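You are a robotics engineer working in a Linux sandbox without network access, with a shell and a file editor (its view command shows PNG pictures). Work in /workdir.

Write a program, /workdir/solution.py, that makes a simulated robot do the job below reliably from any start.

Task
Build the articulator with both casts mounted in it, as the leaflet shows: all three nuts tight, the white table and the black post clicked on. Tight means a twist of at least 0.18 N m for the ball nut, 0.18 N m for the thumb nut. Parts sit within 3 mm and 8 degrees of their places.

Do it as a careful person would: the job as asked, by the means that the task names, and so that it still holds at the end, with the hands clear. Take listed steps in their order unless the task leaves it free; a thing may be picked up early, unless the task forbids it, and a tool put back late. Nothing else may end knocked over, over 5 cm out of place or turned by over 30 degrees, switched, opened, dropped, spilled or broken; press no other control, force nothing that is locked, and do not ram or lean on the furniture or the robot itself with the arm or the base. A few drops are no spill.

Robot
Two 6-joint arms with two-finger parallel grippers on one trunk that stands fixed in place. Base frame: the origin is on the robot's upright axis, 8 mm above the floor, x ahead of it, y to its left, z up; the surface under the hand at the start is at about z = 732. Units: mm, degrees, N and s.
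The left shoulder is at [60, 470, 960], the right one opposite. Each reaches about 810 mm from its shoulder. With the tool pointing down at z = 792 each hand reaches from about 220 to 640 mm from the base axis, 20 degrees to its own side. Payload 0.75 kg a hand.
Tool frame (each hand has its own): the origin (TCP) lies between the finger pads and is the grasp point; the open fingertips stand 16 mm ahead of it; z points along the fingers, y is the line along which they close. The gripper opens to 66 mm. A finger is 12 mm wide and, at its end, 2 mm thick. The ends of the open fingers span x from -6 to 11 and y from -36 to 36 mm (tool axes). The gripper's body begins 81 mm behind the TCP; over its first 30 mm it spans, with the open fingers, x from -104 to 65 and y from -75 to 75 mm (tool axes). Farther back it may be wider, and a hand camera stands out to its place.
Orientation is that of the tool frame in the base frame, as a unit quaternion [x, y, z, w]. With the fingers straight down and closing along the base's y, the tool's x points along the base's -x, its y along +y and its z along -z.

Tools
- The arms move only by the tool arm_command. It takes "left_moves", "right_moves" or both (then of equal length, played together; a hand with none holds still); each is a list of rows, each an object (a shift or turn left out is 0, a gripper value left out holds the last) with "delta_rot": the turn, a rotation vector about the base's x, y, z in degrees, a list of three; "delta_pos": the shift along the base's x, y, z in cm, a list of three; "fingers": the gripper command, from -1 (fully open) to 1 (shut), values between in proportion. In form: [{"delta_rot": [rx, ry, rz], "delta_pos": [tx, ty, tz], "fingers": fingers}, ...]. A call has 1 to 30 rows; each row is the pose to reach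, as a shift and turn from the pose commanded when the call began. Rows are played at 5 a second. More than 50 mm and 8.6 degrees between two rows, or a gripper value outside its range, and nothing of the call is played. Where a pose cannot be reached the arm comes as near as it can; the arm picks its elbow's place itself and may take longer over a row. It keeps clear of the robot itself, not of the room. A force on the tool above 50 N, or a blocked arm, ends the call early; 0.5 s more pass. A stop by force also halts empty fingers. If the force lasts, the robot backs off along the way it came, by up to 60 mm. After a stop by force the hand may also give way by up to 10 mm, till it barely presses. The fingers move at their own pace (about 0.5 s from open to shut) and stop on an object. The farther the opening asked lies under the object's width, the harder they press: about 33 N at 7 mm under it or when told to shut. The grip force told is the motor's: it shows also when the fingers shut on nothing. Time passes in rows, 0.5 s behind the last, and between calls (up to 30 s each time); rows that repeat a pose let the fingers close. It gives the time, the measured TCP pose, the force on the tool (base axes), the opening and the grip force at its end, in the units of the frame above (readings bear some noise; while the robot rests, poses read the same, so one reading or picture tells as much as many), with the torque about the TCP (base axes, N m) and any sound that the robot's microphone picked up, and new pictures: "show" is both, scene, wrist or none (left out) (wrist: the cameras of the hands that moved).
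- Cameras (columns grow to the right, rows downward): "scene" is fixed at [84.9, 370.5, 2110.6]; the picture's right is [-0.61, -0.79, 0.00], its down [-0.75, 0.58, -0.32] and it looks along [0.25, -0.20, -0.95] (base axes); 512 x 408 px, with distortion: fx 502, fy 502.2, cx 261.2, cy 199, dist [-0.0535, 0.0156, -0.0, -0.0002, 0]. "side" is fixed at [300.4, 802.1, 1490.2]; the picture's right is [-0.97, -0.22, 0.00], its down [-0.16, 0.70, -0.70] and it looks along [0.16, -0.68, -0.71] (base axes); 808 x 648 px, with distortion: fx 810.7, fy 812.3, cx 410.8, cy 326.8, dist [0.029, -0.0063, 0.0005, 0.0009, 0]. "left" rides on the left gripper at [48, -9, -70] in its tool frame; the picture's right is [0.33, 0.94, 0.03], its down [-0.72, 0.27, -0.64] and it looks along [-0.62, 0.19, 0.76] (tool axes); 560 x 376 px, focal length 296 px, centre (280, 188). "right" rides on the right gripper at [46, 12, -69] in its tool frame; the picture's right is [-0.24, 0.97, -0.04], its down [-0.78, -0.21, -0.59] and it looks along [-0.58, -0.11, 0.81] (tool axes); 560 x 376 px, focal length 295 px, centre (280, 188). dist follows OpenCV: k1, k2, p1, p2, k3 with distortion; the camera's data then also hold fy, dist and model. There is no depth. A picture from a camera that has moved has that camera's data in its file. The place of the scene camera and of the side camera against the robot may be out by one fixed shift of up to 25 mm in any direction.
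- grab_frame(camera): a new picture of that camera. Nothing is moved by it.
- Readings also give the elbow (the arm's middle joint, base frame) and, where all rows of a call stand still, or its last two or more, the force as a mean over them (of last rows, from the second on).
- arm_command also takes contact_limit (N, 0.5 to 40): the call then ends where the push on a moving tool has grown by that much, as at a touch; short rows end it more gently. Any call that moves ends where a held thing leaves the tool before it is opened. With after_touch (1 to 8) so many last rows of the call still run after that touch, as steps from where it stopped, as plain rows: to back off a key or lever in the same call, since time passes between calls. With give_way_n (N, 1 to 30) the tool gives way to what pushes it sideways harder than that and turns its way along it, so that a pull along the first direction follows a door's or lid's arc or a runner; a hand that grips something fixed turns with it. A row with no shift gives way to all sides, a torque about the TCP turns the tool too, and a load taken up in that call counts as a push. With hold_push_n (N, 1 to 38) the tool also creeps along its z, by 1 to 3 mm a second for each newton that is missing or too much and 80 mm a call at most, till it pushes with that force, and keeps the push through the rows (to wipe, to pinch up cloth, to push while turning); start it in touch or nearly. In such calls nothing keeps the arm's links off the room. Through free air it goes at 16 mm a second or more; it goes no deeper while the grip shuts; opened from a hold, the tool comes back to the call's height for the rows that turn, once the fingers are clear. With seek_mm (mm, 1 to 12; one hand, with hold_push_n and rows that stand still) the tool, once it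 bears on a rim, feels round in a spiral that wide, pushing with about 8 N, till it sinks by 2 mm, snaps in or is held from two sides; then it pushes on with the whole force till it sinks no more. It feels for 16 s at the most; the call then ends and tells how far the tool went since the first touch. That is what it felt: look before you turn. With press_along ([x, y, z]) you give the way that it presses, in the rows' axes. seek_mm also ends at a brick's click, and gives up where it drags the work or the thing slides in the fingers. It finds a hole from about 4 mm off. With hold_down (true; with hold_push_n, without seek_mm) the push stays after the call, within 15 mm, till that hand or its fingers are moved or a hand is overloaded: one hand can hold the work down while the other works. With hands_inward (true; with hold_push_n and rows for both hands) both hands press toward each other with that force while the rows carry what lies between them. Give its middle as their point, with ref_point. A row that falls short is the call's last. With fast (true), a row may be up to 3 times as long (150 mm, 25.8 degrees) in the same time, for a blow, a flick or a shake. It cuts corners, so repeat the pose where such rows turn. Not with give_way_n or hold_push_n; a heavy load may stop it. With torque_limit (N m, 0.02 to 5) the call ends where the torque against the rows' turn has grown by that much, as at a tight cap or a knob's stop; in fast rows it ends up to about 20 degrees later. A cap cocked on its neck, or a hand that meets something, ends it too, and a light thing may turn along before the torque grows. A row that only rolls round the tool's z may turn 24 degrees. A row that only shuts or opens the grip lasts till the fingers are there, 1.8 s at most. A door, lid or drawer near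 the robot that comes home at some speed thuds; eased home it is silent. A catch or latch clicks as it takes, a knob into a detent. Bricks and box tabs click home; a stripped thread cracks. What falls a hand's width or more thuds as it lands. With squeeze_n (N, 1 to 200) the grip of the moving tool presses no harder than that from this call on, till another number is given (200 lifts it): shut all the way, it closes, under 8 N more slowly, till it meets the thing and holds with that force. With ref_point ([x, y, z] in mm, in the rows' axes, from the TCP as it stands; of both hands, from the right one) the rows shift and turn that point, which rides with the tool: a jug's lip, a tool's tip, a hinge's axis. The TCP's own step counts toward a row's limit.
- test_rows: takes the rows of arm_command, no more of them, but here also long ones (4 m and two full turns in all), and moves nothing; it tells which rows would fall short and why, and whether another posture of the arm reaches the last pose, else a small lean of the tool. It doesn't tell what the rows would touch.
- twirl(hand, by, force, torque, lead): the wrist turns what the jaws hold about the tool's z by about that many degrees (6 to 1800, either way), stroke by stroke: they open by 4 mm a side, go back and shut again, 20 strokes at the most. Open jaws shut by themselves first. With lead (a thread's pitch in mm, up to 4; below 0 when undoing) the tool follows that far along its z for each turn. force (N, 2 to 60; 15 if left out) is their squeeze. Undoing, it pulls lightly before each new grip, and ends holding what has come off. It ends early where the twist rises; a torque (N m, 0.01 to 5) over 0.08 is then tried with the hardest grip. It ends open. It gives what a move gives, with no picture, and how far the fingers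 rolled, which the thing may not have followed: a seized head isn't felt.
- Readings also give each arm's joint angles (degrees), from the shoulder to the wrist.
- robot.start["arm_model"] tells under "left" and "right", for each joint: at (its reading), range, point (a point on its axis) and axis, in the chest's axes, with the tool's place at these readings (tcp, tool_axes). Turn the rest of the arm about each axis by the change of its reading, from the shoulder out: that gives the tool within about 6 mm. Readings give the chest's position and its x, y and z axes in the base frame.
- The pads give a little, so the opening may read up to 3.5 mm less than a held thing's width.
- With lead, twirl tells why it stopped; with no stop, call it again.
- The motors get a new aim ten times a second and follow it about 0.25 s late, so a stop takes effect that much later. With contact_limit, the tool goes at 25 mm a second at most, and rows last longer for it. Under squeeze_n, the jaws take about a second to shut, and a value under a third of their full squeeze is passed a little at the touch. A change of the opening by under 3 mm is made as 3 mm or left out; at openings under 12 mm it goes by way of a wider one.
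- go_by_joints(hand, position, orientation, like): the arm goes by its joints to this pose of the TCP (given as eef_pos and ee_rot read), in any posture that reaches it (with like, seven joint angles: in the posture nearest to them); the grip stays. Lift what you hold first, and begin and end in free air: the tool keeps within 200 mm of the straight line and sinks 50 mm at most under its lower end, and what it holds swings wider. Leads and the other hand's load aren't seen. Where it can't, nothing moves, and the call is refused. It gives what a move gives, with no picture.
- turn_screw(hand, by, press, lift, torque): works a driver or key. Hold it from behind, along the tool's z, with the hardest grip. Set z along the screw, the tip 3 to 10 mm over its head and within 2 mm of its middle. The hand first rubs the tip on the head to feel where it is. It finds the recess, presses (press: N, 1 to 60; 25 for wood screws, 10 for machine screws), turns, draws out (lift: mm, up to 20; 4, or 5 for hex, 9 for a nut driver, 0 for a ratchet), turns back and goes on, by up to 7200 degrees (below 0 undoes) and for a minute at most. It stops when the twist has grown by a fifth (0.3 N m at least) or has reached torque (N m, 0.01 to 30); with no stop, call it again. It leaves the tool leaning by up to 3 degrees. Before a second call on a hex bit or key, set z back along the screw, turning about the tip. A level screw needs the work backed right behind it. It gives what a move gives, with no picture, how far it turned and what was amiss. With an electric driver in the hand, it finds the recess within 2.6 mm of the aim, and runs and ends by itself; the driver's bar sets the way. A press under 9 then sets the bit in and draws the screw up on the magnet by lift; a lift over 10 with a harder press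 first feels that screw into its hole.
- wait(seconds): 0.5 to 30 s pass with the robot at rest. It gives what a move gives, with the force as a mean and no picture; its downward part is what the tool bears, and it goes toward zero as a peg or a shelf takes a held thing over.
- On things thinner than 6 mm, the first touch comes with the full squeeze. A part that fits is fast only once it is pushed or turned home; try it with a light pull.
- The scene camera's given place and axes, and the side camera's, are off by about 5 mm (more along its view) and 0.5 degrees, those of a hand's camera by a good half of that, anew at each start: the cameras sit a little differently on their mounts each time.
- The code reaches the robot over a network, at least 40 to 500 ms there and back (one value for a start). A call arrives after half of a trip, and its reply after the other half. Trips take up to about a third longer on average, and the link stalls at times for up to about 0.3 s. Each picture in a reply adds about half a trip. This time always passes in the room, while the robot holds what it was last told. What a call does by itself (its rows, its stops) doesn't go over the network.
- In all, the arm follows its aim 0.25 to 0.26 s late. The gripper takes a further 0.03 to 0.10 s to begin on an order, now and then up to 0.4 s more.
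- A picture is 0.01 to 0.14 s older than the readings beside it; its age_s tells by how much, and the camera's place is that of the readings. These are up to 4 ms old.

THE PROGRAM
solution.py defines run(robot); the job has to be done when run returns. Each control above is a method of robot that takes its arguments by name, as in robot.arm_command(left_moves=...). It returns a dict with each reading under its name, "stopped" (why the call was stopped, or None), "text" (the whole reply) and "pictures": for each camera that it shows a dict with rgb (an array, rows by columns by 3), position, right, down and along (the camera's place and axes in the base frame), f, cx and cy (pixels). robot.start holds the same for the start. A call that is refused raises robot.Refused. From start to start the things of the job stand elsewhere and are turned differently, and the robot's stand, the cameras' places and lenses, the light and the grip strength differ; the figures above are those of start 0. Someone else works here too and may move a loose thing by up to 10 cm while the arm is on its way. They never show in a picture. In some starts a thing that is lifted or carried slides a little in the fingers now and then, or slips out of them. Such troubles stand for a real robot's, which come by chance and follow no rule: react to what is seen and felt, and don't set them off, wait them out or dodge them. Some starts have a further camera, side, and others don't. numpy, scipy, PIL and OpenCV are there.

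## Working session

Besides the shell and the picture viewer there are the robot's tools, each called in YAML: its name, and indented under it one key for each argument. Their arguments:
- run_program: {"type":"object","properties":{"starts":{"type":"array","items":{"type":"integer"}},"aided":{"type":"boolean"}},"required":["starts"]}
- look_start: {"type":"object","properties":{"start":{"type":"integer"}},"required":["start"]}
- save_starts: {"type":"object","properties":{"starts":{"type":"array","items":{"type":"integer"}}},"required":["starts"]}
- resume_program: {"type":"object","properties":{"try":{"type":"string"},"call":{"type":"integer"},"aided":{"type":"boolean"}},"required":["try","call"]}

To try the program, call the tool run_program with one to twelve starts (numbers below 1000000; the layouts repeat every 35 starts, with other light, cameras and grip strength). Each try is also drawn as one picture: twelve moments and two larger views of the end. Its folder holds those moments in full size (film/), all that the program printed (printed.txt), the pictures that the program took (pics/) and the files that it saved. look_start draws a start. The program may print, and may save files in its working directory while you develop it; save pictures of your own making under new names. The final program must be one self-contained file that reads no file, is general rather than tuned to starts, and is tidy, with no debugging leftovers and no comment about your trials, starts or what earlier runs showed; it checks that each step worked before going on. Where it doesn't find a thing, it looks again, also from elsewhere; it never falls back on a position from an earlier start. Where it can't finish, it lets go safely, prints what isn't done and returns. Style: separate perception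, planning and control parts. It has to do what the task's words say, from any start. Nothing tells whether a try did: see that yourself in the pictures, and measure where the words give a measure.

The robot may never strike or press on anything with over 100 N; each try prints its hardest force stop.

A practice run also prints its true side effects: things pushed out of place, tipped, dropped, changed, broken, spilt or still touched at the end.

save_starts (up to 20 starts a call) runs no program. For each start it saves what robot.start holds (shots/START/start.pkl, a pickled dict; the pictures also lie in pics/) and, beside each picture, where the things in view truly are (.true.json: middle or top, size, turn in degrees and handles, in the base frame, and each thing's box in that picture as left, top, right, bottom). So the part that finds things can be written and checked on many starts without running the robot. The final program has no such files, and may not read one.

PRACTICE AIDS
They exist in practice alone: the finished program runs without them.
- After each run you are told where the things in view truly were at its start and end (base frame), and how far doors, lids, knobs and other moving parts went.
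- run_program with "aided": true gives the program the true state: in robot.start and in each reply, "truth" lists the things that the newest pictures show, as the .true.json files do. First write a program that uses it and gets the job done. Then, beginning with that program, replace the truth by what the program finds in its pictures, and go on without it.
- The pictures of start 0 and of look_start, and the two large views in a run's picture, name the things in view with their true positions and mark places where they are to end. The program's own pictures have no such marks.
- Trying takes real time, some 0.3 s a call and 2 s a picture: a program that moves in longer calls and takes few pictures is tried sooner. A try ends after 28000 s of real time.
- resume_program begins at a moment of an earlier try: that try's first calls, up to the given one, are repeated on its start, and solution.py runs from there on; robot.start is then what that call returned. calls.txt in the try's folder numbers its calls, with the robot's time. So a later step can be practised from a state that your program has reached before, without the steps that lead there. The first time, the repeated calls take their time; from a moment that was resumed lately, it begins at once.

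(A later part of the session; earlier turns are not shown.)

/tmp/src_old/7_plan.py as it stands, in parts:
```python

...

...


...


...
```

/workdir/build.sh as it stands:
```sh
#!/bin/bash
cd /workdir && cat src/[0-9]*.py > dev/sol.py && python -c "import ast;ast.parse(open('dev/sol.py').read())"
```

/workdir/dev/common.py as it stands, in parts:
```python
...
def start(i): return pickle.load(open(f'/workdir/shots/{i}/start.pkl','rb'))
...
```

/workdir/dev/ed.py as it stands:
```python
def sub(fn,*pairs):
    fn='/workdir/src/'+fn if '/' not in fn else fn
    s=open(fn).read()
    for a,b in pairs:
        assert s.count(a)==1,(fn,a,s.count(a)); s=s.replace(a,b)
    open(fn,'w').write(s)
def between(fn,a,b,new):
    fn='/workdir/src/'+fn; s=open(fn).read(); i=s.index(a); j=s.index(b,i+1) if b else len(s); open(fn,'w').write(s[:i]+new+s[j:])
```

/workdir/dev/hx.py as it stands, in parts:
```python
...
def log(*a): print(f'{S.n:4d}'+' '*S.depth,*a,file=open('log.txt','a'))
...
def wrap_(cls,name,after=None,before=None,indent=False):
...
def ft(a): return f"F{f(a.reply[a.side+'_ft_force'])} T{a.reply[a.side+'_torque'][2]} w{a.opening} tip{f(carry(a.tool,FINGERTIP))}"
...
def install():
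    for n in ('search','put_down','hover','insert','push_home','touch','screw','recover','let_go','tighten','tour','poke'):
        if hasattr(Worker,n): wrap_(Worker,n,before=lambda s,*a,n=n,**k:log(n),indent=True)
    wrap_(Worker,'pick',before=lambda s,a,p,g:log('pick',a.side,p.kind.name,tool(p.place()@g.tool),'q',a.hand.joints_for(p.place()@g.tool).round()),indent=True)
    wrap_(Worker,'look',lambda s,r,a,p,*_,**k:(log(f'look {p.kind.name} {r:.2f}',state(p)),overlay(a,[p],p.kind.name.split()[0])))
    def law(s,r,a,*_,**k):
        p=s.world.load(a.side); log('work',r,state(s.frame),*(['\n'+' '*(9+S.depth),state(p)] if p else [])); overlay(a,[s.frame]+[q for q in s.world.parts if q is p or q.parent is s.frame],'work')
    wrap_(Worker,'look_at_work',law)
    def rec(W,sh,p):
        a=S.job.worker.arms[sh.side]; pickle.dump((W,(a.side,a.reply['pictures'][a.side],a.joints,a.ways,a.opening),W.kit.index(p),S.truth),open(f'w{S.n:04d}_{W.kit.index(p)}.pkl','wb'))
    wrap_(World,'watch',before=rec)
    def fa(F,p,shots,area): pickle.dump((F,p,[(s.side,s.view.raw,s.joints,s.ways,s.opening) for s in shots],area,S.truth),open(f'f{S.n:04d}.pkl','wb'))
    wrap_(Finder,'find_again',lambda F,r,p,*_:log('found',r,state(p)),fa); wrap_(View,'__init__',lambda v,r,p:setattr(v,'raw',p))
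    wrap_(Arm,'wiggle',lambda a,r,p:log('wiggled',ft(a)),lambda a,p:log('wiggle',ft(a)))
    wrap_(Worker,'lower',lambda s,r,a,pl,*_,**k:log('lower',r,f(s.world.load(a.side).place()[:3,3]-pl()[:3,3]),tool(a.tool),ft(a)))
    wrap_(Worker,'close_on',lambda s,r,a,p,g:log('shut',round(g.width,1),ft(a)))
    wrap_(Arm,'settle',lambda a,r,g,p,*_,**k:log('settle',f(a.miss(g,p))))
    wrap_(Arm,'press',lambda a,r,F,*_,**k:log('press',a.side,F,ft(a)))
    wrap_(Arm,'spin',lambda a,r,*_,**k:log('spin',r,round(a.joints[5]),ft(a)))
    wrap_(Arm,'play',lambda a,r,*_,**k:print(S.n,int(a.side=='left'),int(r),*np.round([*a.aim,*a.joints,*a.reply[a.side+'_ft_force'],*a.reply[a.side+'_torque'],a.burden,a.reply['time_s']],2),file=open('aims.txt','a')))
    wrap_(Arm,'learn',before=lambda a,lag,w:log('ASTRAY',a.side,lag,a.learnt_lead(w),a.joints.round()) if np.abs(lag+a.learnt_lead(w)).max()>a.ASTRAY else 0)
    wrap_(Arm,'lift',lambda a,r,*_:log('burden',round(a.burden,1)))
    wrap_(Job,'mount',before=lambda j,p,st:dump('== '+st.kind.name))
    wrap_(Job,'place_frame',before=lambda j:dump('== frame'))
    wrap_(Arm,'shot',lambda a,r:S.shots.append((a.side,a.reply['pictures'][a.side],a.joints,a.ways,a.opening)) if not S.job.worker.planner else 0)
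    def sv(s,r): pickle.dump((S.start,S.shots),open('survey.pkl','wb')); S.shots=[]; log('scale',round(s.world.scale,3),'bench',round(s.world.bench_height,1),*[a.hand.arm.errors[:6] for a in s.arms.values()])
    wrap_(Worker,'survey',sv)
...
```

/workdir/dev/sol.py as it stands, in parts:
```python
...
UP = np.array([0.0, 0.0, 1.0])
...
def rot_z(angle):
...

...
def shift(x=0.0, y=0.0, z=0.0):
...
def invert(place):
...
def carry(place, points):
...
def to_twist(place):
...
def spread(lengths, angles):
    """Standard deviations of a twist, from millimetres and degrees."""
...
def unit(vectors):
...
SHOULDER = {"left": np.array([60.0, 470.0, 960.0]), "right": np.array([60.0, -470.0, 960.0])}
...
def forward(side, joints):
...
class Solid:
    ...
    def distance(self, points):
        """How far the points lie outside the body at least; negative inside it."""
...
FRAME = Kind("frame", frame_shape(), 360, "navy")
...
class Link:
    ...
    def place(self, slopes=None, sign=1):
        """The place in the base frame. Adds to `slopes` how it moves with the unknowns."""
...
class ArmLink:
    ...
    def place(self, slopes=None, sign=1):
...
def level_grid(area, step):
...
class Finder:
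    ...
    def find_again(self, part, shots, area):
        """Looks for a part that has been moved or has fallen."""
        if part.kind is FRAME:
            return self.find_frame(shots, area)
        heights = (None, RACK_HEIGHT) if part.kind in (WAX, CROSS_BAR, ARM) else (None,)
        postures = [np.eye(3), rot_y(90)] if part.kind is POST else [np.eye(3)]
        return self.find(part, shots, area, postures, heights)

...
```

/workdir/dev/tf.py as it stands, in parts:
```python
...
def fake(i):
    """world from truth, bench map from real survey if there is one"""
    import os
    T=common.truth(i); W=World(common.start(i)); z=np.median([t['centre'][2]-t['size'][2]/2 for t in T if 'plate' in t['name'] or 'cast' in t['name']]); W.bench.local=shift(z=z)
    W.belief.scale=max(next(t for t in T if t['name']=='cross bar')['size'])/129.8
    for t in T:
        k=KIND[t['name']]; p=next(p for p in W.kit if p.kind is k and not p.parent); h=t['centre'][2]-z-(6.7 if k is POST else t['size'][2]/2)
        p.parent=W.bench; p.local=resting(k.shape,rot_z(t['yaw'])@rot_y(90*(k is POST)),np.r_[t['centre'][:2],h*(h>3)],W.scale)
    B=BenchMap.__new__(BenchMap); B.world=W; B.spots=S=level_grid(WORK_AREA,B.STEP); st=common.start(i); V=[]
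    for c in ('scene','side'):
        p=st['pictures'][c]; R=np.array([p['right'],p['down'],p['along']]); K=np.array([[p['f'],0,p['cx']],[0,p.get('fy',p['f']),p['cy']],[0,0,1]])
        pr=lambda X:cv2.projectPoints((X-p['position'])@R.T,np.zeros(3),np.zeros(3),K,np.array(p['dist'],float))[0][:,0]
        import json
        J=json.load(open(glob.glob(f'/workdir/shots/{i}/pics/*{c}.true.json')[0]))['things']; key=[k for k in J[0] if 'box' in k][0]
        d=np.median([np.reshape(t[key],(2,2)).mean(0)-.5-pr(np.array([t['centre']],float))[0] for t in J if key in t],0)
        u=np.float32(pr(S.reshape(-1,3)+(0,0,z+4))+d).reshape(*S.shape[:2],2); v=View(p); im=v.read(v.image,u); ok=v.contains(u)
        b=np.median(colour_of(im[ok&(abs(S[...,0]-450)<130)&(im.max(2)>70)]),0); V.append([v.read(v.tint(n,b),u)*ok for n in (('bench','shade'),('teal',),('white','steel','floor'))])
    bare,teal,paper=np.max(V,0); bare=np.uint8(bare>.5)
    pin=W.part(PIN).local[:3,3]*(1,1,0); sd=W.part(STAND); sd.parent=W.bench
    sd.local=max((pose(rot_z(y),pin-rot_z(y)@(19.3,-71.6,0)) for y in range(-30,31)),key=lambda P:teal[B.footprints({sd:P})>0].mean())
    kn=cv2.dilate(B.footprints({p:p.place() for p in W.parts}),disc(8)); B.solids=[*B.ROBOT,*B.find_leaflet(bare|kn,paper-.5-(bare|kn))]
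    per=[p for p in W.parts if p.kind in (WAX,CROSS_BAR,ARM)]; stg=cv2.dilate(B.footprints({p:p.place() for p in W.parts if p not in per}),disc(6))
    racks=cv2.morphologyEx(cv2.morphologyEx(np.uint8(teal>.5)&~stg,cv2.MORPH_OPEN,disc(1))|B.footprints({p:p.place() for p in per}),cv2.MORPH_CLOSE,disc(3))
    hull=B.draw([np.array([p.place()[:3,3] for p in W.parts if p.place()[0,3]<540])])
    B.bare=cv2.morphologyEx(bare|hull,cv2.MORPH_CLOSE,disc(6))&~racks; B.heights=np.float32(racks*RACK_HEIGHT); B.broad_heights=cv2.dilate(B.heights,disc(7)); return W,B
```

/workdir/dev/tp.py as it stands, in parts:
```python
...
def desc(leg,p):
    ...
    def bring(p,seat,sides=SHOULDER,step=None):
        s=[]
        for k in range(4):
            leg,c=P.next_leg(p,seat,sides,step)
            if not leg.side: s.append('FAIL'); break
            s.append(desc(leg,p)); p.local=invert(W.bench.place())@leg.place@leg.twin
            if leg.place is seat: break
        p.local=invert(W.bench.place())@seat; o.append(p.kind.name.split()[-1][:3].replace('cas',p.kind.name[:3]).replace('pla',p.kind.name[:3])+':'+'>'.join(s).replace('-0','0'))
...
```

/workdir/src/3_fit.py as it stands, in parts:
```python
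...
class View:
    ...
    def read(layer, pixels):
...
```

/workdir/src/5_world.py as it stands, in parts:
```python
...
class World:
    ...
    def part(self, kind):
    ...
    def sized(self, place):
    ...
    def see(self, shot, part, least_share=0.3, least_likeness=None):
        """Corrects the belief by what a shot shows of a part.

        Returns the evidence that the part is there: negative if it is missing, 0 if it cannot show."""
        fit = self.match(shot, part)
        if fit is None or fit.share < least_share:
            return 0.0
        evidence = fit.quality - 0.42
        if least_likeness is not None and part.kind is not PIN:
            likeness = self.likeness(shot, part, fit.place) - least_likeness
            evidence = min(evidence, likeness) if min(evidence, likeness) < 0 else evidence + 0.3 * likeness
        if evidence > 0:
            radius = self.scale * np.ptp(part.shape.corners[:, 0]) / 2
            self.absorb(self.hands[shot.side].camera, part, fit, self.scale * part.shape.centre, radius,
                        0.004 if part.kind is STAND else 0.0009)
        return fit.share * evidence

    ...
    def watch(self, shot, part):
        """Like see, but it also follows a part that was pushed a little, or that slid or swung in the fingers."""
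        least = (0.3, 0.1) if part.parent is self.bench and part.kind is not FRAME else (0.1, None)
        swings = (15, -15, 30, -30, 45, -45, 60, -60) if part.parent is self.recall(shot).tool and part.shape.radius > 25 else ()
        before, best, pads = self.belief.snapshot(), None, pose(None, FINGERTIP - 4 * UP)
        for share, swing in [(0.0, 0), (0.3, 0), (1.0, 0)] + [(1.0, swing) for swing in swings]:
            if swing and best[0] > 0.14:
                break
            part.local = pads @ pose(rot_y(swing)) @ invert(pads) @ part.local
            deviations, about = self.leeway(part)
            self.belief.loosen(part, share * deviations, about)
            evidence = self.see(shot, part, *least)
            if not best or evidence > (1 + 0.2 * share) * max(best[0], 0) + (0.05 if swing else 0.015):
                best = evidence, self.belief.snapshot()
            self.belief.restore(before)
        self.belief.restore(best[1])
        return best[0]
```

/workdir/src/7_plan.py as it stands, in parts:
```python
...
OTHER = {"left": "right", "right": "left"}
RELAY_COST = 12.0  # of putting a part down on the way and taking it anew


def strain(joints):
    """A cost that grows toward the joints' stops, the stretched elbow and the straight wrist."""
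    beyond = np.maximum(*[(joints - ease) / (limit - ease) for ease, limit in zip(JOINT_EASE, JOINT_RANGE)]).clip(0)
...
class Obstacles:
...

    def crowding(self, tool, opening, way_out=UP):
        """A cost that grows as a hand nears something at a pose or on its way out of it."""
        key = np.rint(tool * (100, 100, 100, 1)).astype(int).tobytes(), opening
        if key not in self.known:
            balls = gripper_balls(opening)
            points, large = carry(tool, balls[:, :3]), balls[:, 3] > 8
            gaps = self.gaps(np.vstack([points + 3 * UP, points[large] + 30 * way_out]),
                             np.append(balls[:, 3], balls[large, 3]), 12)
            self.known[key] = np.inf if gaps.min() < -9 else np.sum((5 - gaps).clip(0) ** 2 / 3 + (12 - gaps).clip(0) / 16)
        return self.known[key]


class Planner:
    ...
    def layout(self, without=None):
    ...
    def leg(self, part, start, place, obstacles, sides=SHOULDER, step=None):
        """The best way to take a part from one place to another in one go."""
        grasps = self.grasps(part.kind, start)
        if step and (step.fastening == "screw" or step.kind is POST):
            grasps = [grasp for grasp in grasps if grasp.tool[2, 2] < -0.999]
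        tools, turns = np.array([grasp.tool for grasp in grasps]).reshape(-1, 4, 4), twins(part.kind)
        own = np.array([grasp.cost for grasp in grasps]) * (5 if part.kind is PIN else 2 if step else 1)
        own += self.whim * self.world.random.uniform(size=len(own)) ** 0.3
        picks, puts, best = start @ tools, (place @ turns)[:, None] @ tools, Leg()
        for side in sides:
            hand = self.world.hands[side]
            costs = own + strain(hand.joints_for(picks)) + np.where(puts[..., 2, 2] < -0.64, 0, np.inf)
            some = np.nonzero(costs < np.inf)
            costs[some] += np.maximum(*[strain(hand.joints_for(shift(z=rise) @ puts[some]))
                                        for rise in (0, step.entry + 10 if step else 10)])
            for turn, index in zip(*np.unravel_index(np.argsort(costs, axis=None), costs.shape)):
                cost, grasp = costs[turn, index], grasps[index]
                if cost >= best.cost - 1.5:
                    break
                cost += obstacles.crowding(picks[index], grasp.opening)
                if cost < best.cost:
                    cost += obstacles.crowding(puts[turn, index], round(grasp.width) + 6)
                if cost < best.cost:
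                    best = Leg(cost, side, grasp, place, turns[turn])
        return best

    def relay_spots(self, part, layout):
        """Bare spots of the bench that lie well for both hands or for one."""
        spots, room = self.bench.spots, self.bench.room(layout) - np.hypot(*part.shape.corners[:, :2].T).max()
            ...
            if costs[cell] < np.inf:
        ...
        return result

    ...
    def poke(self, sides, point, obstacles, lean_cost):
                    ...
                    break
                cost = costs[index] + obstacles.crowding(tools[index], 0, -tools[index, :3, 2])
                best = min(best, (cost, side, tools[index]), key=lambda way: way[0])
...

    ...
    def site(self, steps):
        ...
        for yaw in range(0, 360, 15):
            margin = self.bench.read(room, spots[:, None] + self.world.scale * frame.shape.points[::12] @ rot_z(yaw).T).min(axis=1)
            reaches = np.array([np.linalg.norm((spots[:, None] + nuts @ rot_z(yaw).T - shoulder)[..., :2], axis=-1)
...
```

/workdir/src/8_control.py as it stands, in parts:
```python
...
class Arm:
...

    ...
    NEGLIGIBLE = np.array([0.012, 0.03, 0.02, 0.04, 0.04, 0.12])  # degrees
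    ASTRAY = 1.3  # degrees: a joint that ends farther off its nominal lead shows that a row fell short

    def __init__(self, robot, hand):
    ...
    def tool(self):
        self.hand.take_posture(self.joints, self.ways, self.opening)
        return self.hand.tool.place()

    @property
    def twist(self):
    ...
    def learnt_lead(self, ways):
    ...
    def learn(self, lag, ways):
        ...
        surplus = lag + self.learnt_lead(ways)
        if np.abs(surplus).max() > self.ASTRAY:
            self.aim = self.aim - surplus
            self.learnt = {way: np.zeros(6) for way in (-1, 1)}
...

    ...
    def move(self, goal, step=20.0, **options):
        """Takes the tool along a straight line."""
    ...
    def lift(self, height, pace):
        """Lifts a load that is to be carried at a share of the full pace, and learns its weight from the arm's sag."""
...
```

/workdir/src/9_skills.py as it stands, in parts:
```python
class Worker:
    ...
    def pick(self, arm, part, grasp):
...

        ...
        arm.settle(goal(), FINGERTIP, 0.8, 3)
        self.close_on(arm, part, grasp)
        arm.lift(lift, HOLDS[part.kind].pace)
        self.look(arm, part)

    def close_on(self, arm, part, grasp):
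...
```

```bash
cd /workdir/dev; cat > t1.py <<'E'
from ed import *
sub('5_world.py',('fit.quality - 0.42','fit.quality - 0.36'),('best[0] > 0.14','best[0] > 0.17'),('(1 + 0.2 * share)','(1 + 0.16 * share)'))
sub('7_plan.py',
('''    def crowding(self, tool, opening, way_out=UP):
        """A cost that grows as a hand nears something at a pose or on its way out of it."""
''','''    def crowding(self, tool, opening):
        """A cost that grows as a hand nears something at a pose or on its way up or back out of it."""
'''),
('''            gaps = self.gaps(np.vstack([points + 3 * UP, points[large] + 30 * way_out]),
                             np.append(balls[:, 3], balls[large, 3]), 12)
''','''            ways_out = [points[large] + way for way in (30 * UP, -28 * tool[:3, 2], -55 * tool[:3, 2])]
            gaps = self.gaps(np.vstack([points + 3 * UP, *ways_out]), np.append(balls[:, 3], [balls[large, 3]] * 3), 12)
'''),
('obstacles.crowding(tools[index], 0, -tools[index, :3, 2])','obstacles.crowding(tools[index], 0)'),
('''RELAY_COST = 12.0  # of putting a part down on the way and taking it anew
''','''RELAY_COST = 12.0  # of putting a part down on the way and taking it anew
HEAVING_REACH = 525.0  # with its hand farther out than this, a shoulder may be too weak to raise the frame
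SOLE = np.array([spot for spot in level_grid(np.array(FRAME.shape.bounds)[:, :2], 6.0).reshape(-1, 3) + 5 * UP
                 if any(solid.distance(spot[None]) < 2 for solid in FRAME.shape.solids)])
'''),
('frame.shape.points[::12] @','SOLE @'),
('''            some = np.nonzero(costs < np.inf)
''','''            if part.kind is FRAME:
                hands = (self.drag(side, start) @ picks @ shift(z=-110))[:, :2, 3]
                costs += ((np.linalg.norm(hands - SHOULDER[side][:2], axis=1) - HEAVING_REACH).clip(0) / 9) ** 2
            some = np.nonzero(costs < np.inf)
'''),
('''    def relay_spots(self''','''    def drag(self, side, start):
        """The slide over bare bench that brings the frame from a place to where a hand can lift it."""
        room, inward = self.bench.room(self.layout(self.world.part(FRAME))), (SHOULDER[side] - start[:3, 3]) * (1, 1, 0)
        slides = np.array([[length * rot_z(yaw) @ unit(inward) for length in range(0, 130, 5)] for yaw in range(-60, 61, 10)])
        margins = self.bench.read(room, slides[:, :, None] + carry(self.world.sized(start), SOLE)).min(axis=2)
        free = np.minimum.accumulate(margins, axis=1) >= np.clip(margins[0, 0], 4, 10)
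        return shift(*min([np.zeros(3), *slides[free]],
                          key=lambda slide: max(np.linalg.norm(inward - slide), HEAVING_REACH - 10) + 0.2 * np.linalg.norm(slide)))

    def relay_spots(self'''))
sub('8_control.py',
('''    ASTRAY = 1.3  # degrees: a joint that ends farther off its nominal lead shows that a row fell short
''','''    ASTRAY = spread(10.0, 2.5)  # a tool that ends farther off than this shows that a row fell short
'''),
('''        if np.abs(surplus).max() > self.ASTRAY:
''','''        astray = to_twist(invert(forward(self.side, self.joints)) @ forward(self.side, self.joints + surplus))
        if np.linalg.norm(astray / self.ASTRAY) > 1:
'''),
('''self.ways, self.opening)


    def grip''','''self.ways, self.opening)

    def grip'''))
sub('9_skills.py',('''        self.close_on(arm, part, grasp)
        arm.lift(''','''        self.close_on(arm, part, grasp)
        if part is self.frame:
            arm.move(shift(z=3) @ self.planner.drag(arm.side, part.place()) @ arm.tool, 5, free=False)
        arm.lift('''))
sub('/workdir/dev/hx.py',("""if np.abs(lag+a.learnt_lead(w)).max()>a.ASTRAY else 0)""","""if np.linalg.norm(to_twist(invert(forward(a.side,a.joints))@forward(a.side,a.joints+lag+a.learnt_lead(w)))/a.ASTRAY)>1 else 0)"""),
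("""    wrap_(Arm,'lift',lambda a,r,*_:log('burden',round(a.burden,1)))""","""    wrap_(Arm,'lift',lambda a,r,*_:log('burden',round(a.burden,1),ft(a) if a.pace<.3 else ''))"""),
("S.shots=[]; log('scale'","S.shots=[]; __import__('ctypes').CDLL(None).malloc_trim(0); log('scale'"))
sub('/workdir/dev/tf.py',("B.bare=cv2.morphologyEx(bare|hull,","B.bare=cv2.morphologyEx(bare|hull|stg,"))
sub('/workdir/dev/tp.py',("s.append(desc(leg,p));","s.append(desc(leg,p)+(f'd{np.linalg.norm(P.drag(leg.side,p.place())[:3,3]):.0f}' if p is F else ''));"))
E
python t1.py; ../build.sh; export OPENBLAS_NUM_THREADS=1; (python tp.py 2 10 7 20 23 34 21 5 > /tmp/a.txt &  python tp.py 3 26 14 15 13 22 17 > /tmp/b.txt; wait); cat /tmp/a.txt /tmp/b.txt
```

```text
2 8s 11s [408. -40.] 92 col:l22 col:r22 bar:l-15t-5 nut:FAIL nut:FAIL bla:r8 tab:l22 yel:r15>r0t-10 bit:r0 blu:r0 red:r0 arm:l-8t5 nut:l15(15)>r0 pos:r15>r45>r0 pin:r15
10 16s 6s [410. -32.] -84 col:l22 col:l30 bar:l-15t-5 nut:FAIL nut:FAIL bla:r0 tab:l-8 yel:r0t10 bit:r0t5 blu:r0 red:r22 arm:l15t-5 nut:l45>r0 pos:FAIL pin:l15
7 14s 9s [ 320. -120.] 105 fra:r0d50 col:l45(6) col:l8 bar:l22 nut:l-8>r0 nut:l0 bla:r0 tab:r0 yel:r0t10 bit:r0t5 blu:r0 red:r0 arm:l15(9) nut:l0>r0 pos:l50t12(20)>r0 pin:r15
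20 39s 10s [330. -20.] 30 fra:l0d55 col:l0 col:l0 bar:l0 nut:l0 nut:l0 bla:r0 tab:l15 yel:l8t10(10) bit:r8t5 blu:r0 red:r38 arm:l0 nut:l0 pos:l22(9)>l45t-4>l0 pin:l22
23 12s 1s [390.  40.] -30 fra:r15d40 col:l0 col:l-8 bar:l0 nut:l0 nut:l0 bla:r8 tab:l8 yel:r0t10 bit:r-8t-5 blu:r0t10 red:r15 arm:l0 nut:l0 pos:l45t4>l0 pin:l-8
34 9s 3s [390.  90.] -15 fra:l8d70 col:l0 col:l0 bar:l0 nut:l0 nut:l0 bla:r22 tab:l-8 yel:r-15t-14(8) bit:r8>l0t-5 blu:r-23t-13(8) red:l0 arm:l0 nut:l0 pos:r45>l0 pin:l0
21 35s 5s [ 350. -140.] -165 fra:r-8d85 col:l49(10) col:r0 bar:l41t19(36)>r0t5 nut:l8>r0 nut:l8>r0 bla:r0 tab:l-15 yel:r0t10 bit:r0t-5 blu:r8 red:r-8 arm:l38 nut:l0>r0 pos:r38t-4>r45>r0 pin:l22
5 19s 9s [360. -40.] 60 fra:r0d0 col:l-8 col:l0 bar:l-8t-10 nut:l0(9) nut:l0 bla:r22>r0 tab:l22 yel:r-15t-14(9) bit:r0t5 blu:r-8 red:r-8 arm:l-8 nut:r-8>r0 pos:l0>l45>l0 pin:r22
3 17s 3s [390. -40.] 45 fra:r-15d95 col:l8 col:l0 bar:l8t-5(7) nut:l0 nut:l15>l0 bla:r0 tab:l22 yel:r0t10 bit:r0 blu:r0 red:r0 arm:l-15t-5 nut:r-15>r0 pos:l45t4(8)>l0 pin:r-15
26 26s 10s [400. -20.] 30 fra:r-15d95 col:l0 col:l0 bar:l8 nut:l0 nut:l0 bla:r0 tab:l22 yel:r0t10 bit:r8t5 blu:l22t9 red:r-8 arm:l8 nut:r0 pos:l8>l45>l0 pin:l30(7)
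14 9s 4s [380.  50.] 15 fra:l-8d95 col:l0 col:l0 bar:l-8 nut:l0 nut:l0 bla:r-8 tab:l0 yel:r0t-10 bit:r8t5 blu:l-22t-5 red:r-30 arm:l0 nut:l22>l0 pos:l-8>l45>l0 pin:l-8
15 39s 6s [360.  40.] 0 fra:l-15d115 col:l0 col:l-15 bar:l0 nut:l15>l0 nut:l0 bla:r8 tab:l0 yel:r8t-10 bit:r0t-5 blu:r46t-10(15)>r-8 red:l38(6) arm:l0 nut:l-22>l0 pos:l-8>l45>l0 pin:l-8
13 7s 9s [489.   9.] 146 col:l38 col:l-8 bar:l-22t-5 nut:FAIL nut:FAIL bla:r15>l-22 tab:l-15 yel:r15>l15t-10(7) bit:r0>l15t-5 blu:r-15t-14(8) red:r-22 arm:l15t14(10) nut:FAIL pos:FAIL pin:l22
22 22s 14s [340.  70.] 30 fra:r22d125 col:l0 col:l0 bar:l0 nut:l0 nut:l0 bla:r-8 tab:l0 yel:l0t10 bit:r8t5 blu:r15>l0 red:r15 arm:l0 nut:l0 pos:l-15>r45>l0 pin:l0
17 12s 2s [280. -40.] 75 fra:r0d0 col:l0 col:l22 bar:l8 nut:l-30>l0 nut:l0 bla:r-8 tab:l15(15) yel:r0t10 bit:r8t5 blu:r22 red:r0 arm:l0 nut:l-22>l0 pos:l49t-3>l0 pin:l15
```

```bash
cd /workdir/dev; cat > t1.py <<'E'
from ed import *
sub('7_plan.py',('on its way up or back out of it','on its way back out of it'),
('''            ways_out = [points[large] + way for way in (30 * UP, -28 * tool[:3, 2], -55 * tool[:3, 2])]
            gaps = self.gaps(np.vstack([points + 3 * UP, *ways_out]), np.append(balls[:, 3], [balls[large, 3]] * 3), 12)
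''','''            way_out = [points[large] - back * tool[:3, 2] for back in (28, 55)]
            gaps = self.gaps(np.vstack([points + 3 * UP, *way_out]), np.append(balls[:, 3], [balls[large, 3]] * 2), 12)
'''))
E
python t1.py; ../build.sh; export OPENBLAS_NUM_THREADS=1; (python tp.py $(seq 0 2 34) > /tmp/a.txt &  python tp.py $(seq 1 2 34) > /tmp/b.txt; wait); sort -n /tmp/a.txt /tmp/b.txt | awk '{o=""; for(i=1;i<=NF;i++) if($i!~/:/||$i~/FAIL|\([0-9][0-9]|fra/) o=o" "$i; print o}'
```

```text
 0 11s 2s [310. -30.] -15 fra:l0d30
 1 21s 9s [365. -30.] 100 bar:l23t17(18)
 2 12s 6s [270. 10.] 90 fra:r0d40
 3 17s 3s [390. -40.] 45 fra:r-15d95
 4 12s 2s [330. 60.] 60 fra:l0d0 yel:l23t13(11) pos:r46t10(13)>l0
 5 33s 9s [360. -40.] 60 fra:r0d0
 6 13s 3s [350. 30.] 0 fra:l0d0 blu:r31t-12(14)
 7 14s 8s [ 310. -110.] 90 fra:r30(7)d50 pos:l50t12(20)>r0
 8 13s 5s [ 420. -110.] 150 fra:r0d0
 9 7s 2s [ 370. -170.] -150 fra:r0d0 pos:r50t12(14)>r0
 10 14s 2s [340. 30.] 105 fra:l-15d100
 11 38s 4s [310. 10.] 30 fra:l8d70 pos:r50t-9(44)>r0
 12 11s 1s [300. -20.] 75 fra:r0d0
 13 5s 4s [410. 80.] 0 fra:l38d75>l0d5 blu:r-8t-14(12)
 14 10s 2s [280. 60.] 0 fra:l-8d95
 15 60s 5s [360. 40.] 0 fra:l-15d115 blu:r46t-10(15)>r-8
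 16 11s 6s [390. -70.] 105 fra:r0d0
 17 32s 3s [320. -30.] 120 fra:r0d0 tab:l-8(13)
 18 13s 10s [400. -60.] 165 fra:r0d40
 19 11s 2s [290. -40.] 60 fra:r0d0 bar:l38t8(13)
 20 70s 13s [310. -10.] 90 fra:l0d55
 21 44s 7s [ 330. -110.] -150 fra:r-8d85 bar:l41t19(36)>r0
 22 22s 14s [340. 70.] 30 fra:r22d125
 23 13s 1s [390. 40.] -30 fra:r15d40
 24 23s 16s [300. -20.] 90 fra:r0d0
 25 8s 1s [ 390. -120.] -150 fra:r0d0 bar:r38t-8(14) pos:r45(12)>r0
 26 29s 3s [420. -30.] 90 fra:r-8d95
 27 26s 6s [400. -70.] 150 fra:r0d25 yel:r-23t13(14) nut:r0(11)
 28 13s 2s [290. -30.] 15 fra:l8d100
 29 15s 2s [300. -10.] 45 fra:r0d0
 30 10s 2s [400. 70.] 15 fra:l0d35
 31 25s 3s [330. 40.] 45 fra:l0d0 nut:r49(46)>r0
 32 30s 3s [300. 10.] 0 fra:l0d30 nut:r49(58)>r0 pos:l46t-13(16)>l0
 33 16s 5s [270. -30.] 90 fra:r0d5
 34 9s 1s [370. 60.] 0 fra:l8d70
```

run_program:
  starts: [118,92,85,49,46,91,67,101]
  aided: true

```text
start 118: the program ran to its end; ended at 1674 s after 729 calls; force stops 0; side effects: none; picture: runs/035_start118/film.png
truly, at the start (base frame, mm): articulator frame middle [490.0, 10.0, 795.0], turned 146.0 degrees; column middle [502.0, 377.0, 778.0], turned 15.0 degrees; column middle [301.0, 115.0, 778.0], turned -168.0 degrees; cross bar middle [634.0, 193.0, 769.0], turned 100.0 degrees; black mounting plate middle [392.0, -212.0, 754.0], turned 65.0 degrees; yellow mounted cast middle [240.0, -218.0, 765.0], turned 149.0 degrees; wax bite middle [302.0, -115.0, 767.0], turned -81.0 degrees; blue mounted cast middle [559.0, -269.0, 767.0], turned 166.0 degrees; red mounting plate middle [333.0, -354.0, 760.0], turned 117.0 degrees; upper arm middle [506.0, 246.0, 774.0], turned -138.0 degrees; incisal pin middle [408.0, 215.0, 809.0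], turned -97.0 degrees; ball nut middle [364.0, 40.0, 760.0], turned -34.0 degrees; ball nut middle [368.0, 417.0, 760.0], turned -169.0 degrees; pin table middle [647.0, 318.0, 753.0], turned -65.0 degrees; thumb nut middle [351.0, -25.0, 754.0], turned 3.0 degrees; prop post middle [297.0, 180.0, 753.0], turned -5.0 degrees
truly, at the end (base frame, mm): articulator frame middle [405.0, 80.0, 795.0], turned -1.0 degrees; column middle [456.0, 133.0, 793.0], turned 120.0 degrees; column middle [355.0, 134.0, 793.0], turned 100.0 degrees; cross bar middle [406.0, 133.0, 829.0], turned 179.0 degrees; black mounting plate middle [405.0, 82.0, 769.0], turned 179.0 degrees; yellow mounted cast middle [405.0, 82.0, 789.0], turned -2.0 degrees; wax bite middle [405.0, 82.0, 807.0], turned -2.0 degrees; blue mounted cast middle [405.0, 82.0, 828.0], turned -2.0 degrees; red mounting plate middle [406.0, 82.0, 857.0], turned -3.0 degrees; upper arm middle [406.0, 82.0, 862.0], turned 0.0 degrees; incisal pin middle [405.0, 31.0, 827.0], turned 30.0 degrees; ball nut middle [355.0, 134.0, 846.0], turned 10.0 degrees; ball nut middle [457.0, 133.0, 846.0], turned 88.0 degrees; pin table middle [404.0, 30.0, 768.0], turned -64.0 degrees; thumb nut middle [406.0, 82.0, 869.0], turned 0.0 degrees; prop post middle [406.0, 134.0, 879.0], turned 29.0 degrees
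The articulator is built.

start 92: the program ran to its end; ended at 2230 s after 801 calls; force stops 0; side effects: none; picture: runs/035_start92/film.png
truly, at the start (base frame, mm): articulator frame middle [494.0, -5.0, 786.0], turned -20.0 degrees; column middle [321.0, 427.0, 769.0], turned 7.0 degrees; column middle [282.0, 193.0, 779.0], turned 114.0 degrees; cross bar middle [549.0, 277.0, 757.0], turned -83.0 degrees; black mounting plate middle [454.0, -206.0, 744.0], turned -104.0 degrees; yellow mounted cast middle [308.0, 0.0, 755.0], turned -61.0 degrees; wax bite middle [395.0, -370.0, 757.0], turned 82.0 degrees; blue mounted cast middle [589.0, -142.0, 757.0], turned -166.0 degrees; red mounting plate middle [366.0, -199.0, 750.0], turned -94.0 degrees; upper arm middle [441.0, 286.0, 762.0], turned -89.0 degrees; incisal pin middle [319.0, 212.0, 801.0], turned -79.0 degrees; ball nut middle [274.0, 424.0, 749.0], turned -118.0 degrees; ball nut middle [400.0, 147.0, 749.0], turned -52.0 degrees; pin table middle [381.0, 446.0, 743.0], turned 14.0 degrees; thumb nut middle [494.0, 170.0, 743.0], turned 64.0 degrees; prop post middle [579.0, 168.0, 743.0], turned -61.0 degrees
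truly, at the end (base frame, mm): articulator frame middle [335.0, 82.0, 786.0], turned 30.0 degrees; column middle [354.0, 157.0, 784.0], turned -138.0 degrees; column middle [261.0, 104.0, 784.0], turned 158.0 degrees; cross bar middle [307.0, 130.0, 822.0], turned -150.0 degrees; black mounting plate middle [334.0, 84.0, 759.0], turned 30.0 degrees; yellow mounted cast middle [334.0, 83.0, 780.0], turned 29.0 degrees; wax bite middle [333.0, 84.0, 799.0], turned 29.0 degrees; blue mounted cast middle [333.0, 84.0, 821.0], turned 29.0 degrees; red mounting plate middle [333.0, 84.0, 851.0], turned -152.0 degrees; upper arm middle [333.0, 84.0, 857.0], turned 30.0 degrees; incisal pin middle [319.0, 212.0, 801.0], turned -79.0 degrees; ball nut middle [353.0, 157.0, 840.0], turned 28.0 degrees; ball nut middle [261.0, 104.0, 840.0], turned -157.0 degrees; pin table middle [361.0, 36.0, 759.0], turned -30.0 degrees; thumb nut middle [333.0, 84.0, 863.0], turned -127.0 degrees; prop post middle [314.0, 125.0, 874.0], turned -158.0 degrees
Setback: the left arm was stopped: stopped in row 4 (left hand): the held thing left the tool; the commanded pose is now the measured one.
Setback: the left arm was stopped: stopped in row 6 (left hand): the held thing left the tool; the commanded pose is now the measured one.
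Setback: the black post does not sit right.
Setback: the black post does not sit right.
Setback: the black post does not sit right.
Setback: the black post does not sit right.
Giving up: too many setbacks in one step. Not done: black post, incisal pin.

start 85: the program ran to its end; ended at 1116 s after 474 calls; force stops 0; side effects: none; picture: runs/035_start85/film.png
truly, at the start (base frame, mm): articulator frame middle [469.0, -5.0, 790.0], turned -96.0 degrees; column middle [367.0, 407.0, 772.0], turned -170.0 degrees; column middle [626.0, 174.0, 772.0], turned 24.0 degrees; cross bar middle [604.0, 264.0, 759.0], turned 115.0 degrees; black mounting plate middle [425.0, -277.0, 747.0], turned -142.0 degrees; yellow mounted cast middle [644.0, -299.0, 758.0], turned -163.0 degrees; wax bite middle [401.0, -184.0, 759.0], turned -101.0 degrees; blue mounted cast middle [724.0, -207.0, 761.0], turned -84.0 degrees; red mounting plate middle [597.0, 27.0, 753.0], turned 155.0 degrees; upper arm middle [496.0, 229.0, 772.0], turned -168.0 degrees; incisal pin middle [391.0, 195.0, 805.0], turned -91.0 degrees; ball nut middle [583.0, 133.0, 752.0], turned 10.0 degrees; ball nut middle [520.0, 362.0, 752.0], turned 78.0 degrees; pin table middle [409.0, 461.0, 746.0], turned -12.0 degrees; thumb nut middle [304.0, 146.0, 746.0], turned 16.0 degrees; prop post middle [289.0, 281.0, 746.0], turned 156.0 degrees
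truly, at the end (base frame, mm): articulator frame middle [359.0, 36.0, 790.0], turned -14.0 degrees; column middle [320.0, 105.0, 788.0], turned 10.0 degrees; column middle [426.0, 78.0, 788.0], turned -4.0 degrees; cross bar middle [373.0, 92.0, 827.0], turned -14.0 degrees; black mounting plate middle [359.0, 38.0, 763.0], turned 166.0 degrees; yellow mounted cast middle [359.0, 37.0, 784.0], turned -15.0 degrees; wax bite middle [360.0, 38.0, 803.0], turned -14.0 degrees; blue mounted cast middle [762.0, -189.0, 761.0], turned -107.0 degrees; red mounting plate middle [597.0, 27.0, 753.0], turned 155.0 degrees; upper arm middle [496.0, 229.0, 772.0], turned -168.0 degrees; incisal pin middle [391.0, 195.0, 805.0], turned -91.0 degrees; ball nut middle [320.0, 105.0, 846.0], turned 45.0 degrees; ball nut middle [426.0, 78.0, 846.0], turned -92.0 degrees; pin table middle [345.0, -16.0, 762.0], turned -71.0 degrees; thumb nut middle [304.0, 146.0, 746.0], turned 16.0 degrees; prop post middle [289.0, 281.0, 746.0], turned 156.0 degrees
Setback: the fingers did not close on the blue cast.
Setback: the blue cast has been moved.
Setback: no hand can bring the blue cast to its place.
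Setback: no hand can bring the blue cast to its place.
Giving up: too many setbacks in one step. Not done: blue cast, red plate, upper arm, thumb nut, black post, incisal pin.

start 49: the program ran to its end; ended at 1213 s after 495 calls; force stops 0; side effects: none; picture: runs/035_start49/film.png
truly, at the start (base frame, mm): articulator frame middle [457.0, -1.0, 790.0], turned 7.0 degrees; column middle [393.0, 203.0, 783.0], turned -150.0 degrees; column middle [299.0, 238.0, 773.0], turned 74.0 degrees; cross bar middle [610.0, 258.0, 762.0], turned 96.0 degrees; black mounting plate middle [436.0, -122.0, 749.0], turned -64.0 degrees; yellow mounted cast middle [520.0, -129.0, 759.0], turned -144.0 degrees; wax bite middle [625.0, -299.0, 760.0], turned -99.0 degrees; blue mounted cast middle [586.0, 66.0, 762.0], turned 120.0 degrees; red mounting plate middle [664.0, -203.0, 755.0], turned 71.0 degrees; upper arm middle [492.0, 265.0, 767.0], turned 154.0 degrees; incisal pin middle [403.0, 165.0, 805.0], turned -108.0 degrees; ball nut middle [455.0, 405.0, 754.0], turned 163.0 degrees; ball nut middle [403.0, 387.0, 754.0], turned 43.0 degrees; pin table middle [326.0, 28.0, 748.0], turned 51.0 degrees; thumb nut middle [312.0, 154.0, 748.0], turned 172.0 degrees; prop post middle [306.0, 361.0, 748.0], turned -10.0 degrees
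truly, at the end (base frame, mm): articulator frame middle [418.0, 27.0, 790.0], turned 1.0 degrees; column middle [365.0, 81.0, 789.0], turned -134.0 degrees; column middle [470.0, 84.0, 789.0], turned -136.0 degrees; cross bar middle [417.0, 83.0, 826.0], turned -179.0 degrees; black mounting plate middle [419.0, 30.0, 764.0], turned 1.0 degrees; yellow mounted cast middle [419.0, 30.0, 784.0], turned 1.0 degrees; wax bite middle [419.0, 30.0, 803.0], turned 1.0 degrees; blue mounted cast middle [648.0, 8.0, 765.0], turned -73.0 degrees; red mounting plate middle [664.0, -203.0, 755.0], turned 71.0 degrees; upper arm middle [492.0, 265.0, 767.0], turned 154.0 degrees; incisal pin middle [403.0, 165.0, 805.0], turned -108.0 degrees; ball nut middle [470.0, 84.0, 843.0], turned -56.0 degrees; ball nut middle [365.0, 82.0, 843.0], turned -35.0 degrees; pin table middle [420.0, -24.0, 763.0], turned -100.0 degrees; thumb nut middle [312.0, 154.0, 748.0], turned 172.0 degrees; prop post middle [306.0, 361.0, 748.0], turned -10.0 degrees
Setback: the left arm was stopped: stopped in row 8 (left hand): the held thing left the tool; the commanded pose is now the measured one.
Setback: the blue cast is nowhere to be seen.
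Setback: the blue cast is nowhere to be seen.
Setback: the blue cast is nowhere to be seen.
Giving up: too many setbacks in one step. Not done: blue cast, red plate, upper arm, thumb nut, black post, incisal pin.

start 46: the program ran to its end; ended at 1244 s after 489 calls; force stops 0; side effects: none; picture: runs/035_start46/film.png
truly, at the start (base frame, mm): articulator frame middle [356.0, -32.0, 786.0], turned 83.0 degrees; column middle [550.0, 391.0, 769.0], turned -157.0 degrees; column middle [453.0, 118.0, 769.0], turned -100.0 degrees; cross bar middle [540.0, 278.0, 758.0], turned 107.0 degrees; black mounting plate middle [212.0, -262.0, 744.0], turned 97.0 degrees; yellow mounted cast middle [533.0, -325.0, 754.0], turned -161.0 degrees; wax bite middle [333.0, -234.0, 757.0], turned -119.0 degrees; blue mounted cast middle [487.0, -38.0, 757.0], turned 45.0 degrees; red mounting plate middle [408.0, -269.0, 750.0], turned -147.0 degrees; upper arm middle [444.0, 237.0, 763.0], turned 52.0 degrees; incisal pin middle [310.0, 184.0, 800.0], turned -95.0 degrees; ball nut middle [263.0, 109.0, 749.0], turned -63.0 degrees; ball nut middle [442.0, 74.0, 749.0], turned 148.0 degrees; pin table middle [342.0, 444.0, 743.0], turned 38.0 degrees; thumb nut middle [416.0, 153.0, 743.0], turned -87.0 degrees; prop post middle [212.0, -13.0, 743.0], turned -38.0 degrees
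truly, at the end (base frame, mm): articulator frame middle [335.0, 24.0, 786.0], turned 46.0 degrees; column middle [331.0, 102.0, 784.0], turned 100.0 degrees; column middle [257.0, 25.0, 784.0], turned -157.0 degrees; cross bar middle [295.0, 63.0, 822.0], turned 46.0 degrees; black mounting plate middle [333.0, 26.0, 759.0], turned 46.0 degrees; yellow mounted cast middle [333.0, 26.0, 779.0], turned 46.0 degrees; wax bite middle [333.0, 27.0, 799.0], turned 46.0 degrees; blue mounted cast middle [333.0, 26.0, 821.0], turned 45.0 degrees; red mounting plate middle [415.0, -65.0, 748.0], turned 168.0 degrees; upper arm middle [444.0, 237.0, 763.0], turned 52.0 degrees; incisal pin middle [310.0, 184.0, 800.0], turned -95.0 degrees; ball nut middle [257.0, 25.0, 840.0], turned 171.0 degrees; ball nut middle [331.0, 102.0, 840.0], turned 32.0 degrees; pin table middle [372.0, -12.0, 758.0], turned 85.0 degrees; thumb nut middle [416.0, 153.0, 743.0], turned -87.0 degrees; prop post middle [212.0, -13.0, 743.0], turned -38.0 degrees
Setback: the right arm was stopped: stopped in row 10 (right hand): the held thing left the tool; the commanded pose is now the measured one.
Setback: the red plate is nowhere to be seen.
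Setback: the red plate is nowhere to be seen.
Setback: the red plate is nowhere to be seen.
Giving up: too many setbacks in one step. Not done: red plate, upper arm, thumb nut, black post, incisal pin.

start 91: the program ran to its end; ended at 1806 s after 830 calls; force stops 0; side effects: none; picture: runs/035_start91/film.png
truly, at the start (base frame, mm): articulator frame middle [439.0, -8.0, 781.0], turned 174.0 degrees; column middle [440.0, 351.0, 764.0], turned 107.0 degrees; column middle [328.0, -32.0, 764.0], turned -35.0 degrees; cross bar middle [663.0, 150.0, 751.0], turned 76.0 degrees; black mounting plate middle [457.0, -418.0, 739.0], turned -35.0 degrees; yellow mounted cast middle [498.0, -241.0, 750.0], turned 18.0 degrees; wax bite middle [372.0, -299.0, 752.0], turned 170.0 degrees; blue mounted cast middle [557.0, -143.0, 753.0], turned -148.0 degrees; red mounting plate middle [628.0, -294.0, 745.0], turned -27.0 degrees; upper arm middle [546.0, 175.0, 756.0], turned 170.0 degrees; incisal pin middle [415.0, 109.0, 796.0], turned -95.0 degrees; ball nut middle [358.0, 320.0, 744.0], turned 169.0 degrees; ball nut middle [635.0, 313.0, 744.0], turned 99.0 degrees; pin table middle [492.0, 320.0, 738.0], turned -17.0 degrees; thumb nut middle [412.0, 271.0, 748.0], turned -116.0 degrees; prop post middle [618.0, -66.0, 738.0], turned 22.0 degrees
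truly, at the end (base frame, mm): articulator frame middle [385.0, -120.0, 781.0], turned -180.0 degrees; column middle [333.0, -177.0, 780.0], turned -179.0 degrees; column middle [439.0, -176.0, 780.0], turned 35.0 degrees; cross bar middle [385.0, -176.0, 817.0], turned 0.0 degrees; black mounting plate middle [385.0, -123.0, 755.0], turned 0.0 degrees; yellow mounted cast middle [386.0, -123.0, 775.0], turned -179.0 degrees; wax bite middle [386.0, -123.0, 794.0], turned 180.0 degrees; blue mounted cast middle [387.0, -122.0, 816.0], turned 180.0 degrees; red mounting plate middle [387.0, -123.0, 846.0], turned 180.0 degrees; upper arm middle [386.0, -123.0, 852.0], turned 180.0 degrees; incisal pin middle [387.0, -68.0, 815.0], turned 134.0 degrees; ball nut middle [439.0, -176.0, 835.0], turned -63.0 degrees; ball nut middle [332.0, -177.0, 835.0], turned -109.0 degrees; pin table middle [385.0, -68.0, 754.0], turned 14.0 degrees; thumb nut middle [387.0, -123.0, 858.0], turned 32.0 degrees; prop post middle [386.0, -176.0, 869.0], turned -95.0 degrees
Setback: the right arm was stopped: stopped in row 4 (right hand): the held thing left the tool; the commanded pose is now the measured one.
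The articulator is built.

start 67: the program ran to its end; ended at 1980 s after 745 calls; force stops 4, the hardest at 51 N; side effects: none; picture: runs/035_start67/film.png
truly, at the start (base frame, mm): articulator frame middle [331.0, -8.0, 786.0], turned -178.0 degrees; column middle [335.0, 254.0, 779.0], turned 132.0 degrees; column middle [297.0, -207.0, 769.0], turned 77.0 degrees; cross bar middle [553.0, 214.0, 756.0], turned -41.0 degrees; black mounting plate middle [298.0, -127.0, 744.0], turned -47.0 degrees; yellow mounted cast middle [517.0, -256.0, 754.0], turned -160.0 degrees; wax bite middle [403.0, -271.0, 757.0], turned -51.0 degrees; blue mounted cast middle [276.0, -374.0, 757.0], turned -6.0 degrees; red mounting plate middle [451.0, -167.0, 750.0], turned 62.0 degrees; upper arm middle [446.0, 171.0, 761.0], turned 80.0 degrees; incisal pin middle [321.0, 133.0, 801.0], turned -96.0 degrees; ball nut middle [244.0, 148.0, 749.0], turned -154.0 degrees; ball nut middle [442.0, -12.0, 749.0], turned 0.0 degrees; pin table middle [510.0, 355.0, 743.0], turned -160.0 degrees; thumb nut middle [231.0, -30.0, 743.0], turned -10.0 degrees; prop post middle [381.0, 336.0, 743.0], turned 147.0 degrees
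truly, at the end (base frame, mm): articulator frame middle [305.0, 8.0, 786.0], turned -2.0 degrees; column middle [253.0, 66.0, 785.0], turned -96.0 degrees; column middle [360.0, 63.0, 785.0], turned -68.0 degrees; cross bar middle [308.0, 64.0, 822.0], turned -2.0 degrees; black mounting plate middle [305.0, 10.0, 759.0], turned -2.0 degrees; yellow mounted cast middle [306.0, 10.0, 780.0], turned -2.0 degrees; wax bite middle [305.0, 10.0, 799.0], turned -3.0 degrees; blue mounted cast middle [305.0, 10.0, 822.0], turned -4.0 degrees; red mounting plate middle [305.0, 10.0, 851.0], turned 176.0 degrees; upper arm middle [305.0, 10.0, 857.0], turned -2.0 degrees; incisal pin middle [323.0, 133.0, 801.0], turned -95.0 degrees; ball nut middle [253.0, 66.0, 840.0], turned 178.0 degrees; ball nut middle [361.0, 63.0, 840.0], turned -89.0 degrees; pin table middle [304.0, -45.0, 758.0], turned -145.0 degrees; thumb nut middle [305.0, 10.0, 864.0], turned 2.0 degrees; prop post middle [311.0, 44.0, 872.0], turned 24.0 degrees
Setback: the left arm was stopped: stopped in row 3 (left hand): the force on the tool passed its limit at 50 N (the readings are from after the stop); the commanded pose is now the measured one.
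Setback: the left arm was stopped: stopped in row 3 (left hand): the force on the tool passed its limit at 50 N (the readings are from after the stop); the commanded pose is now the measured one.
Setback: the left arm was stopped: stopped in row 2 (left hand): the force on the tool passed its limit at 51 N (the readings are from after the stop); the commanded pose is now the measured one.
Setback: the black post does not sit right.
Setback: the black post is nowhere to be seen.
Setback: the black post is nowhere to be seen.
Setback: the black post is nowhere to be seen.
Giving up: too many setbacks in one step. Not done: black post, incisal pin.

start 101: the program ran to its end; ended at 858 s after 271 calls; force stops 0; side effects: none; picture: runs/035_start101/film.png
truly, at the start (base frame, mm): articulator frame middle [301.0, 124.0, 789.0], turned 86.0 degrees; column middle [211.0, 314.0, 782.0], turned -112.0 degrees; column middle [404.0, 117.0, 773.0], turned -78.0 degrees; cross bar middle [482.0, 343.0, 762.0], turned 101.0 degrees; black mounting plate middle [475.0, -201.0, 748.0], turned -144.0 degrees; yellow mounted cast middle [245.0, -157.0, 759.0], turned 67.0 degrees; wax bite middle [264.0, -84.0, 760.0], turned -42.0 degrees; blue mounted cast middle [441.0, -108.0, 762.0], turned -28.0 degrees; red mounting plate middle [447.0, 45.0, 755.0], turned -96.0 degrees; upper arm middle [381.0, 312.0, 767.0], turned 34.0 degrees; incisal pin middle [251.0, 303.0, 803.0], turned -90.0 degrees; ball nut middle [465.0, 456.0, 754.0], turned -47.0 degrees; ball nut middle [364.0, 219.0, 754.0], turned 121.0 degrees; pin table middle [414.0, 432.0, 748.0], turned 76.0 degrees; thumb nut middle [203.0, 12.0, 748.0], turned -98.0 degrees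; prop post middle [449.0, 199.0, 747.0], turned 103.0 degrees
truly, at the end (base frame, mm): articulator frame middle [301.0, 124.0, 789.0], turned 86.0 degrees; column middle [211.0, 314.0, 782.0], turned -112.0 degrees; column middle [404.0, 117.0, 773.0], turned -78.0 degrees; cross bar middle [482.0, 343.0, 762.0], turned 101.0 degrees; black mounting plate middle [475.0, -201.0, 748.0], turned -144.0 degrees; yellow mounted cast middle [245.0, -157.0, 759.0], turned 67.0 degrees; wax bite middle [264.0, -84.0, 760.0], turned -42.0 degrees; blue mounted cast middle [441.0, -108.0, 762.0], turned -28.0 degrees; red mounting plate middle [447.0, 45.0, 755.0], turned -96.0 degrees; upper arm middle [381.0, 312.0, 767.0], turned 34.0 degrees; incisal pin middle [251.0, 303.0, 803.0], turned -90.0 degrees; ball nut middle [465.0, 456.0, 754.0], turned -47.0 degrees; ball nut middle [364.0, 219.0, 754.0], turned 121.0 degrees; pin table middle [414.0, 432.0, 748.0], turned 76.0 degrees; thumb nut middle [203.0, 12.0, 748.0], turned -98.0 degrees; prop post middle [449.0, 199.0, 747.0], turned 103.0 degrees
Setback: not found: column.
Setback: not found: column.
Setback: not found: column.
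Setback: not found: column.
Giving up: too many setbacks in one step. Not done: column, column, cross bar, ball nut, ball nut, black plate, white table, yellow cast, wax bite, blue cast, red plate, upper arm, thumb nut, black post, incisal pin.
```

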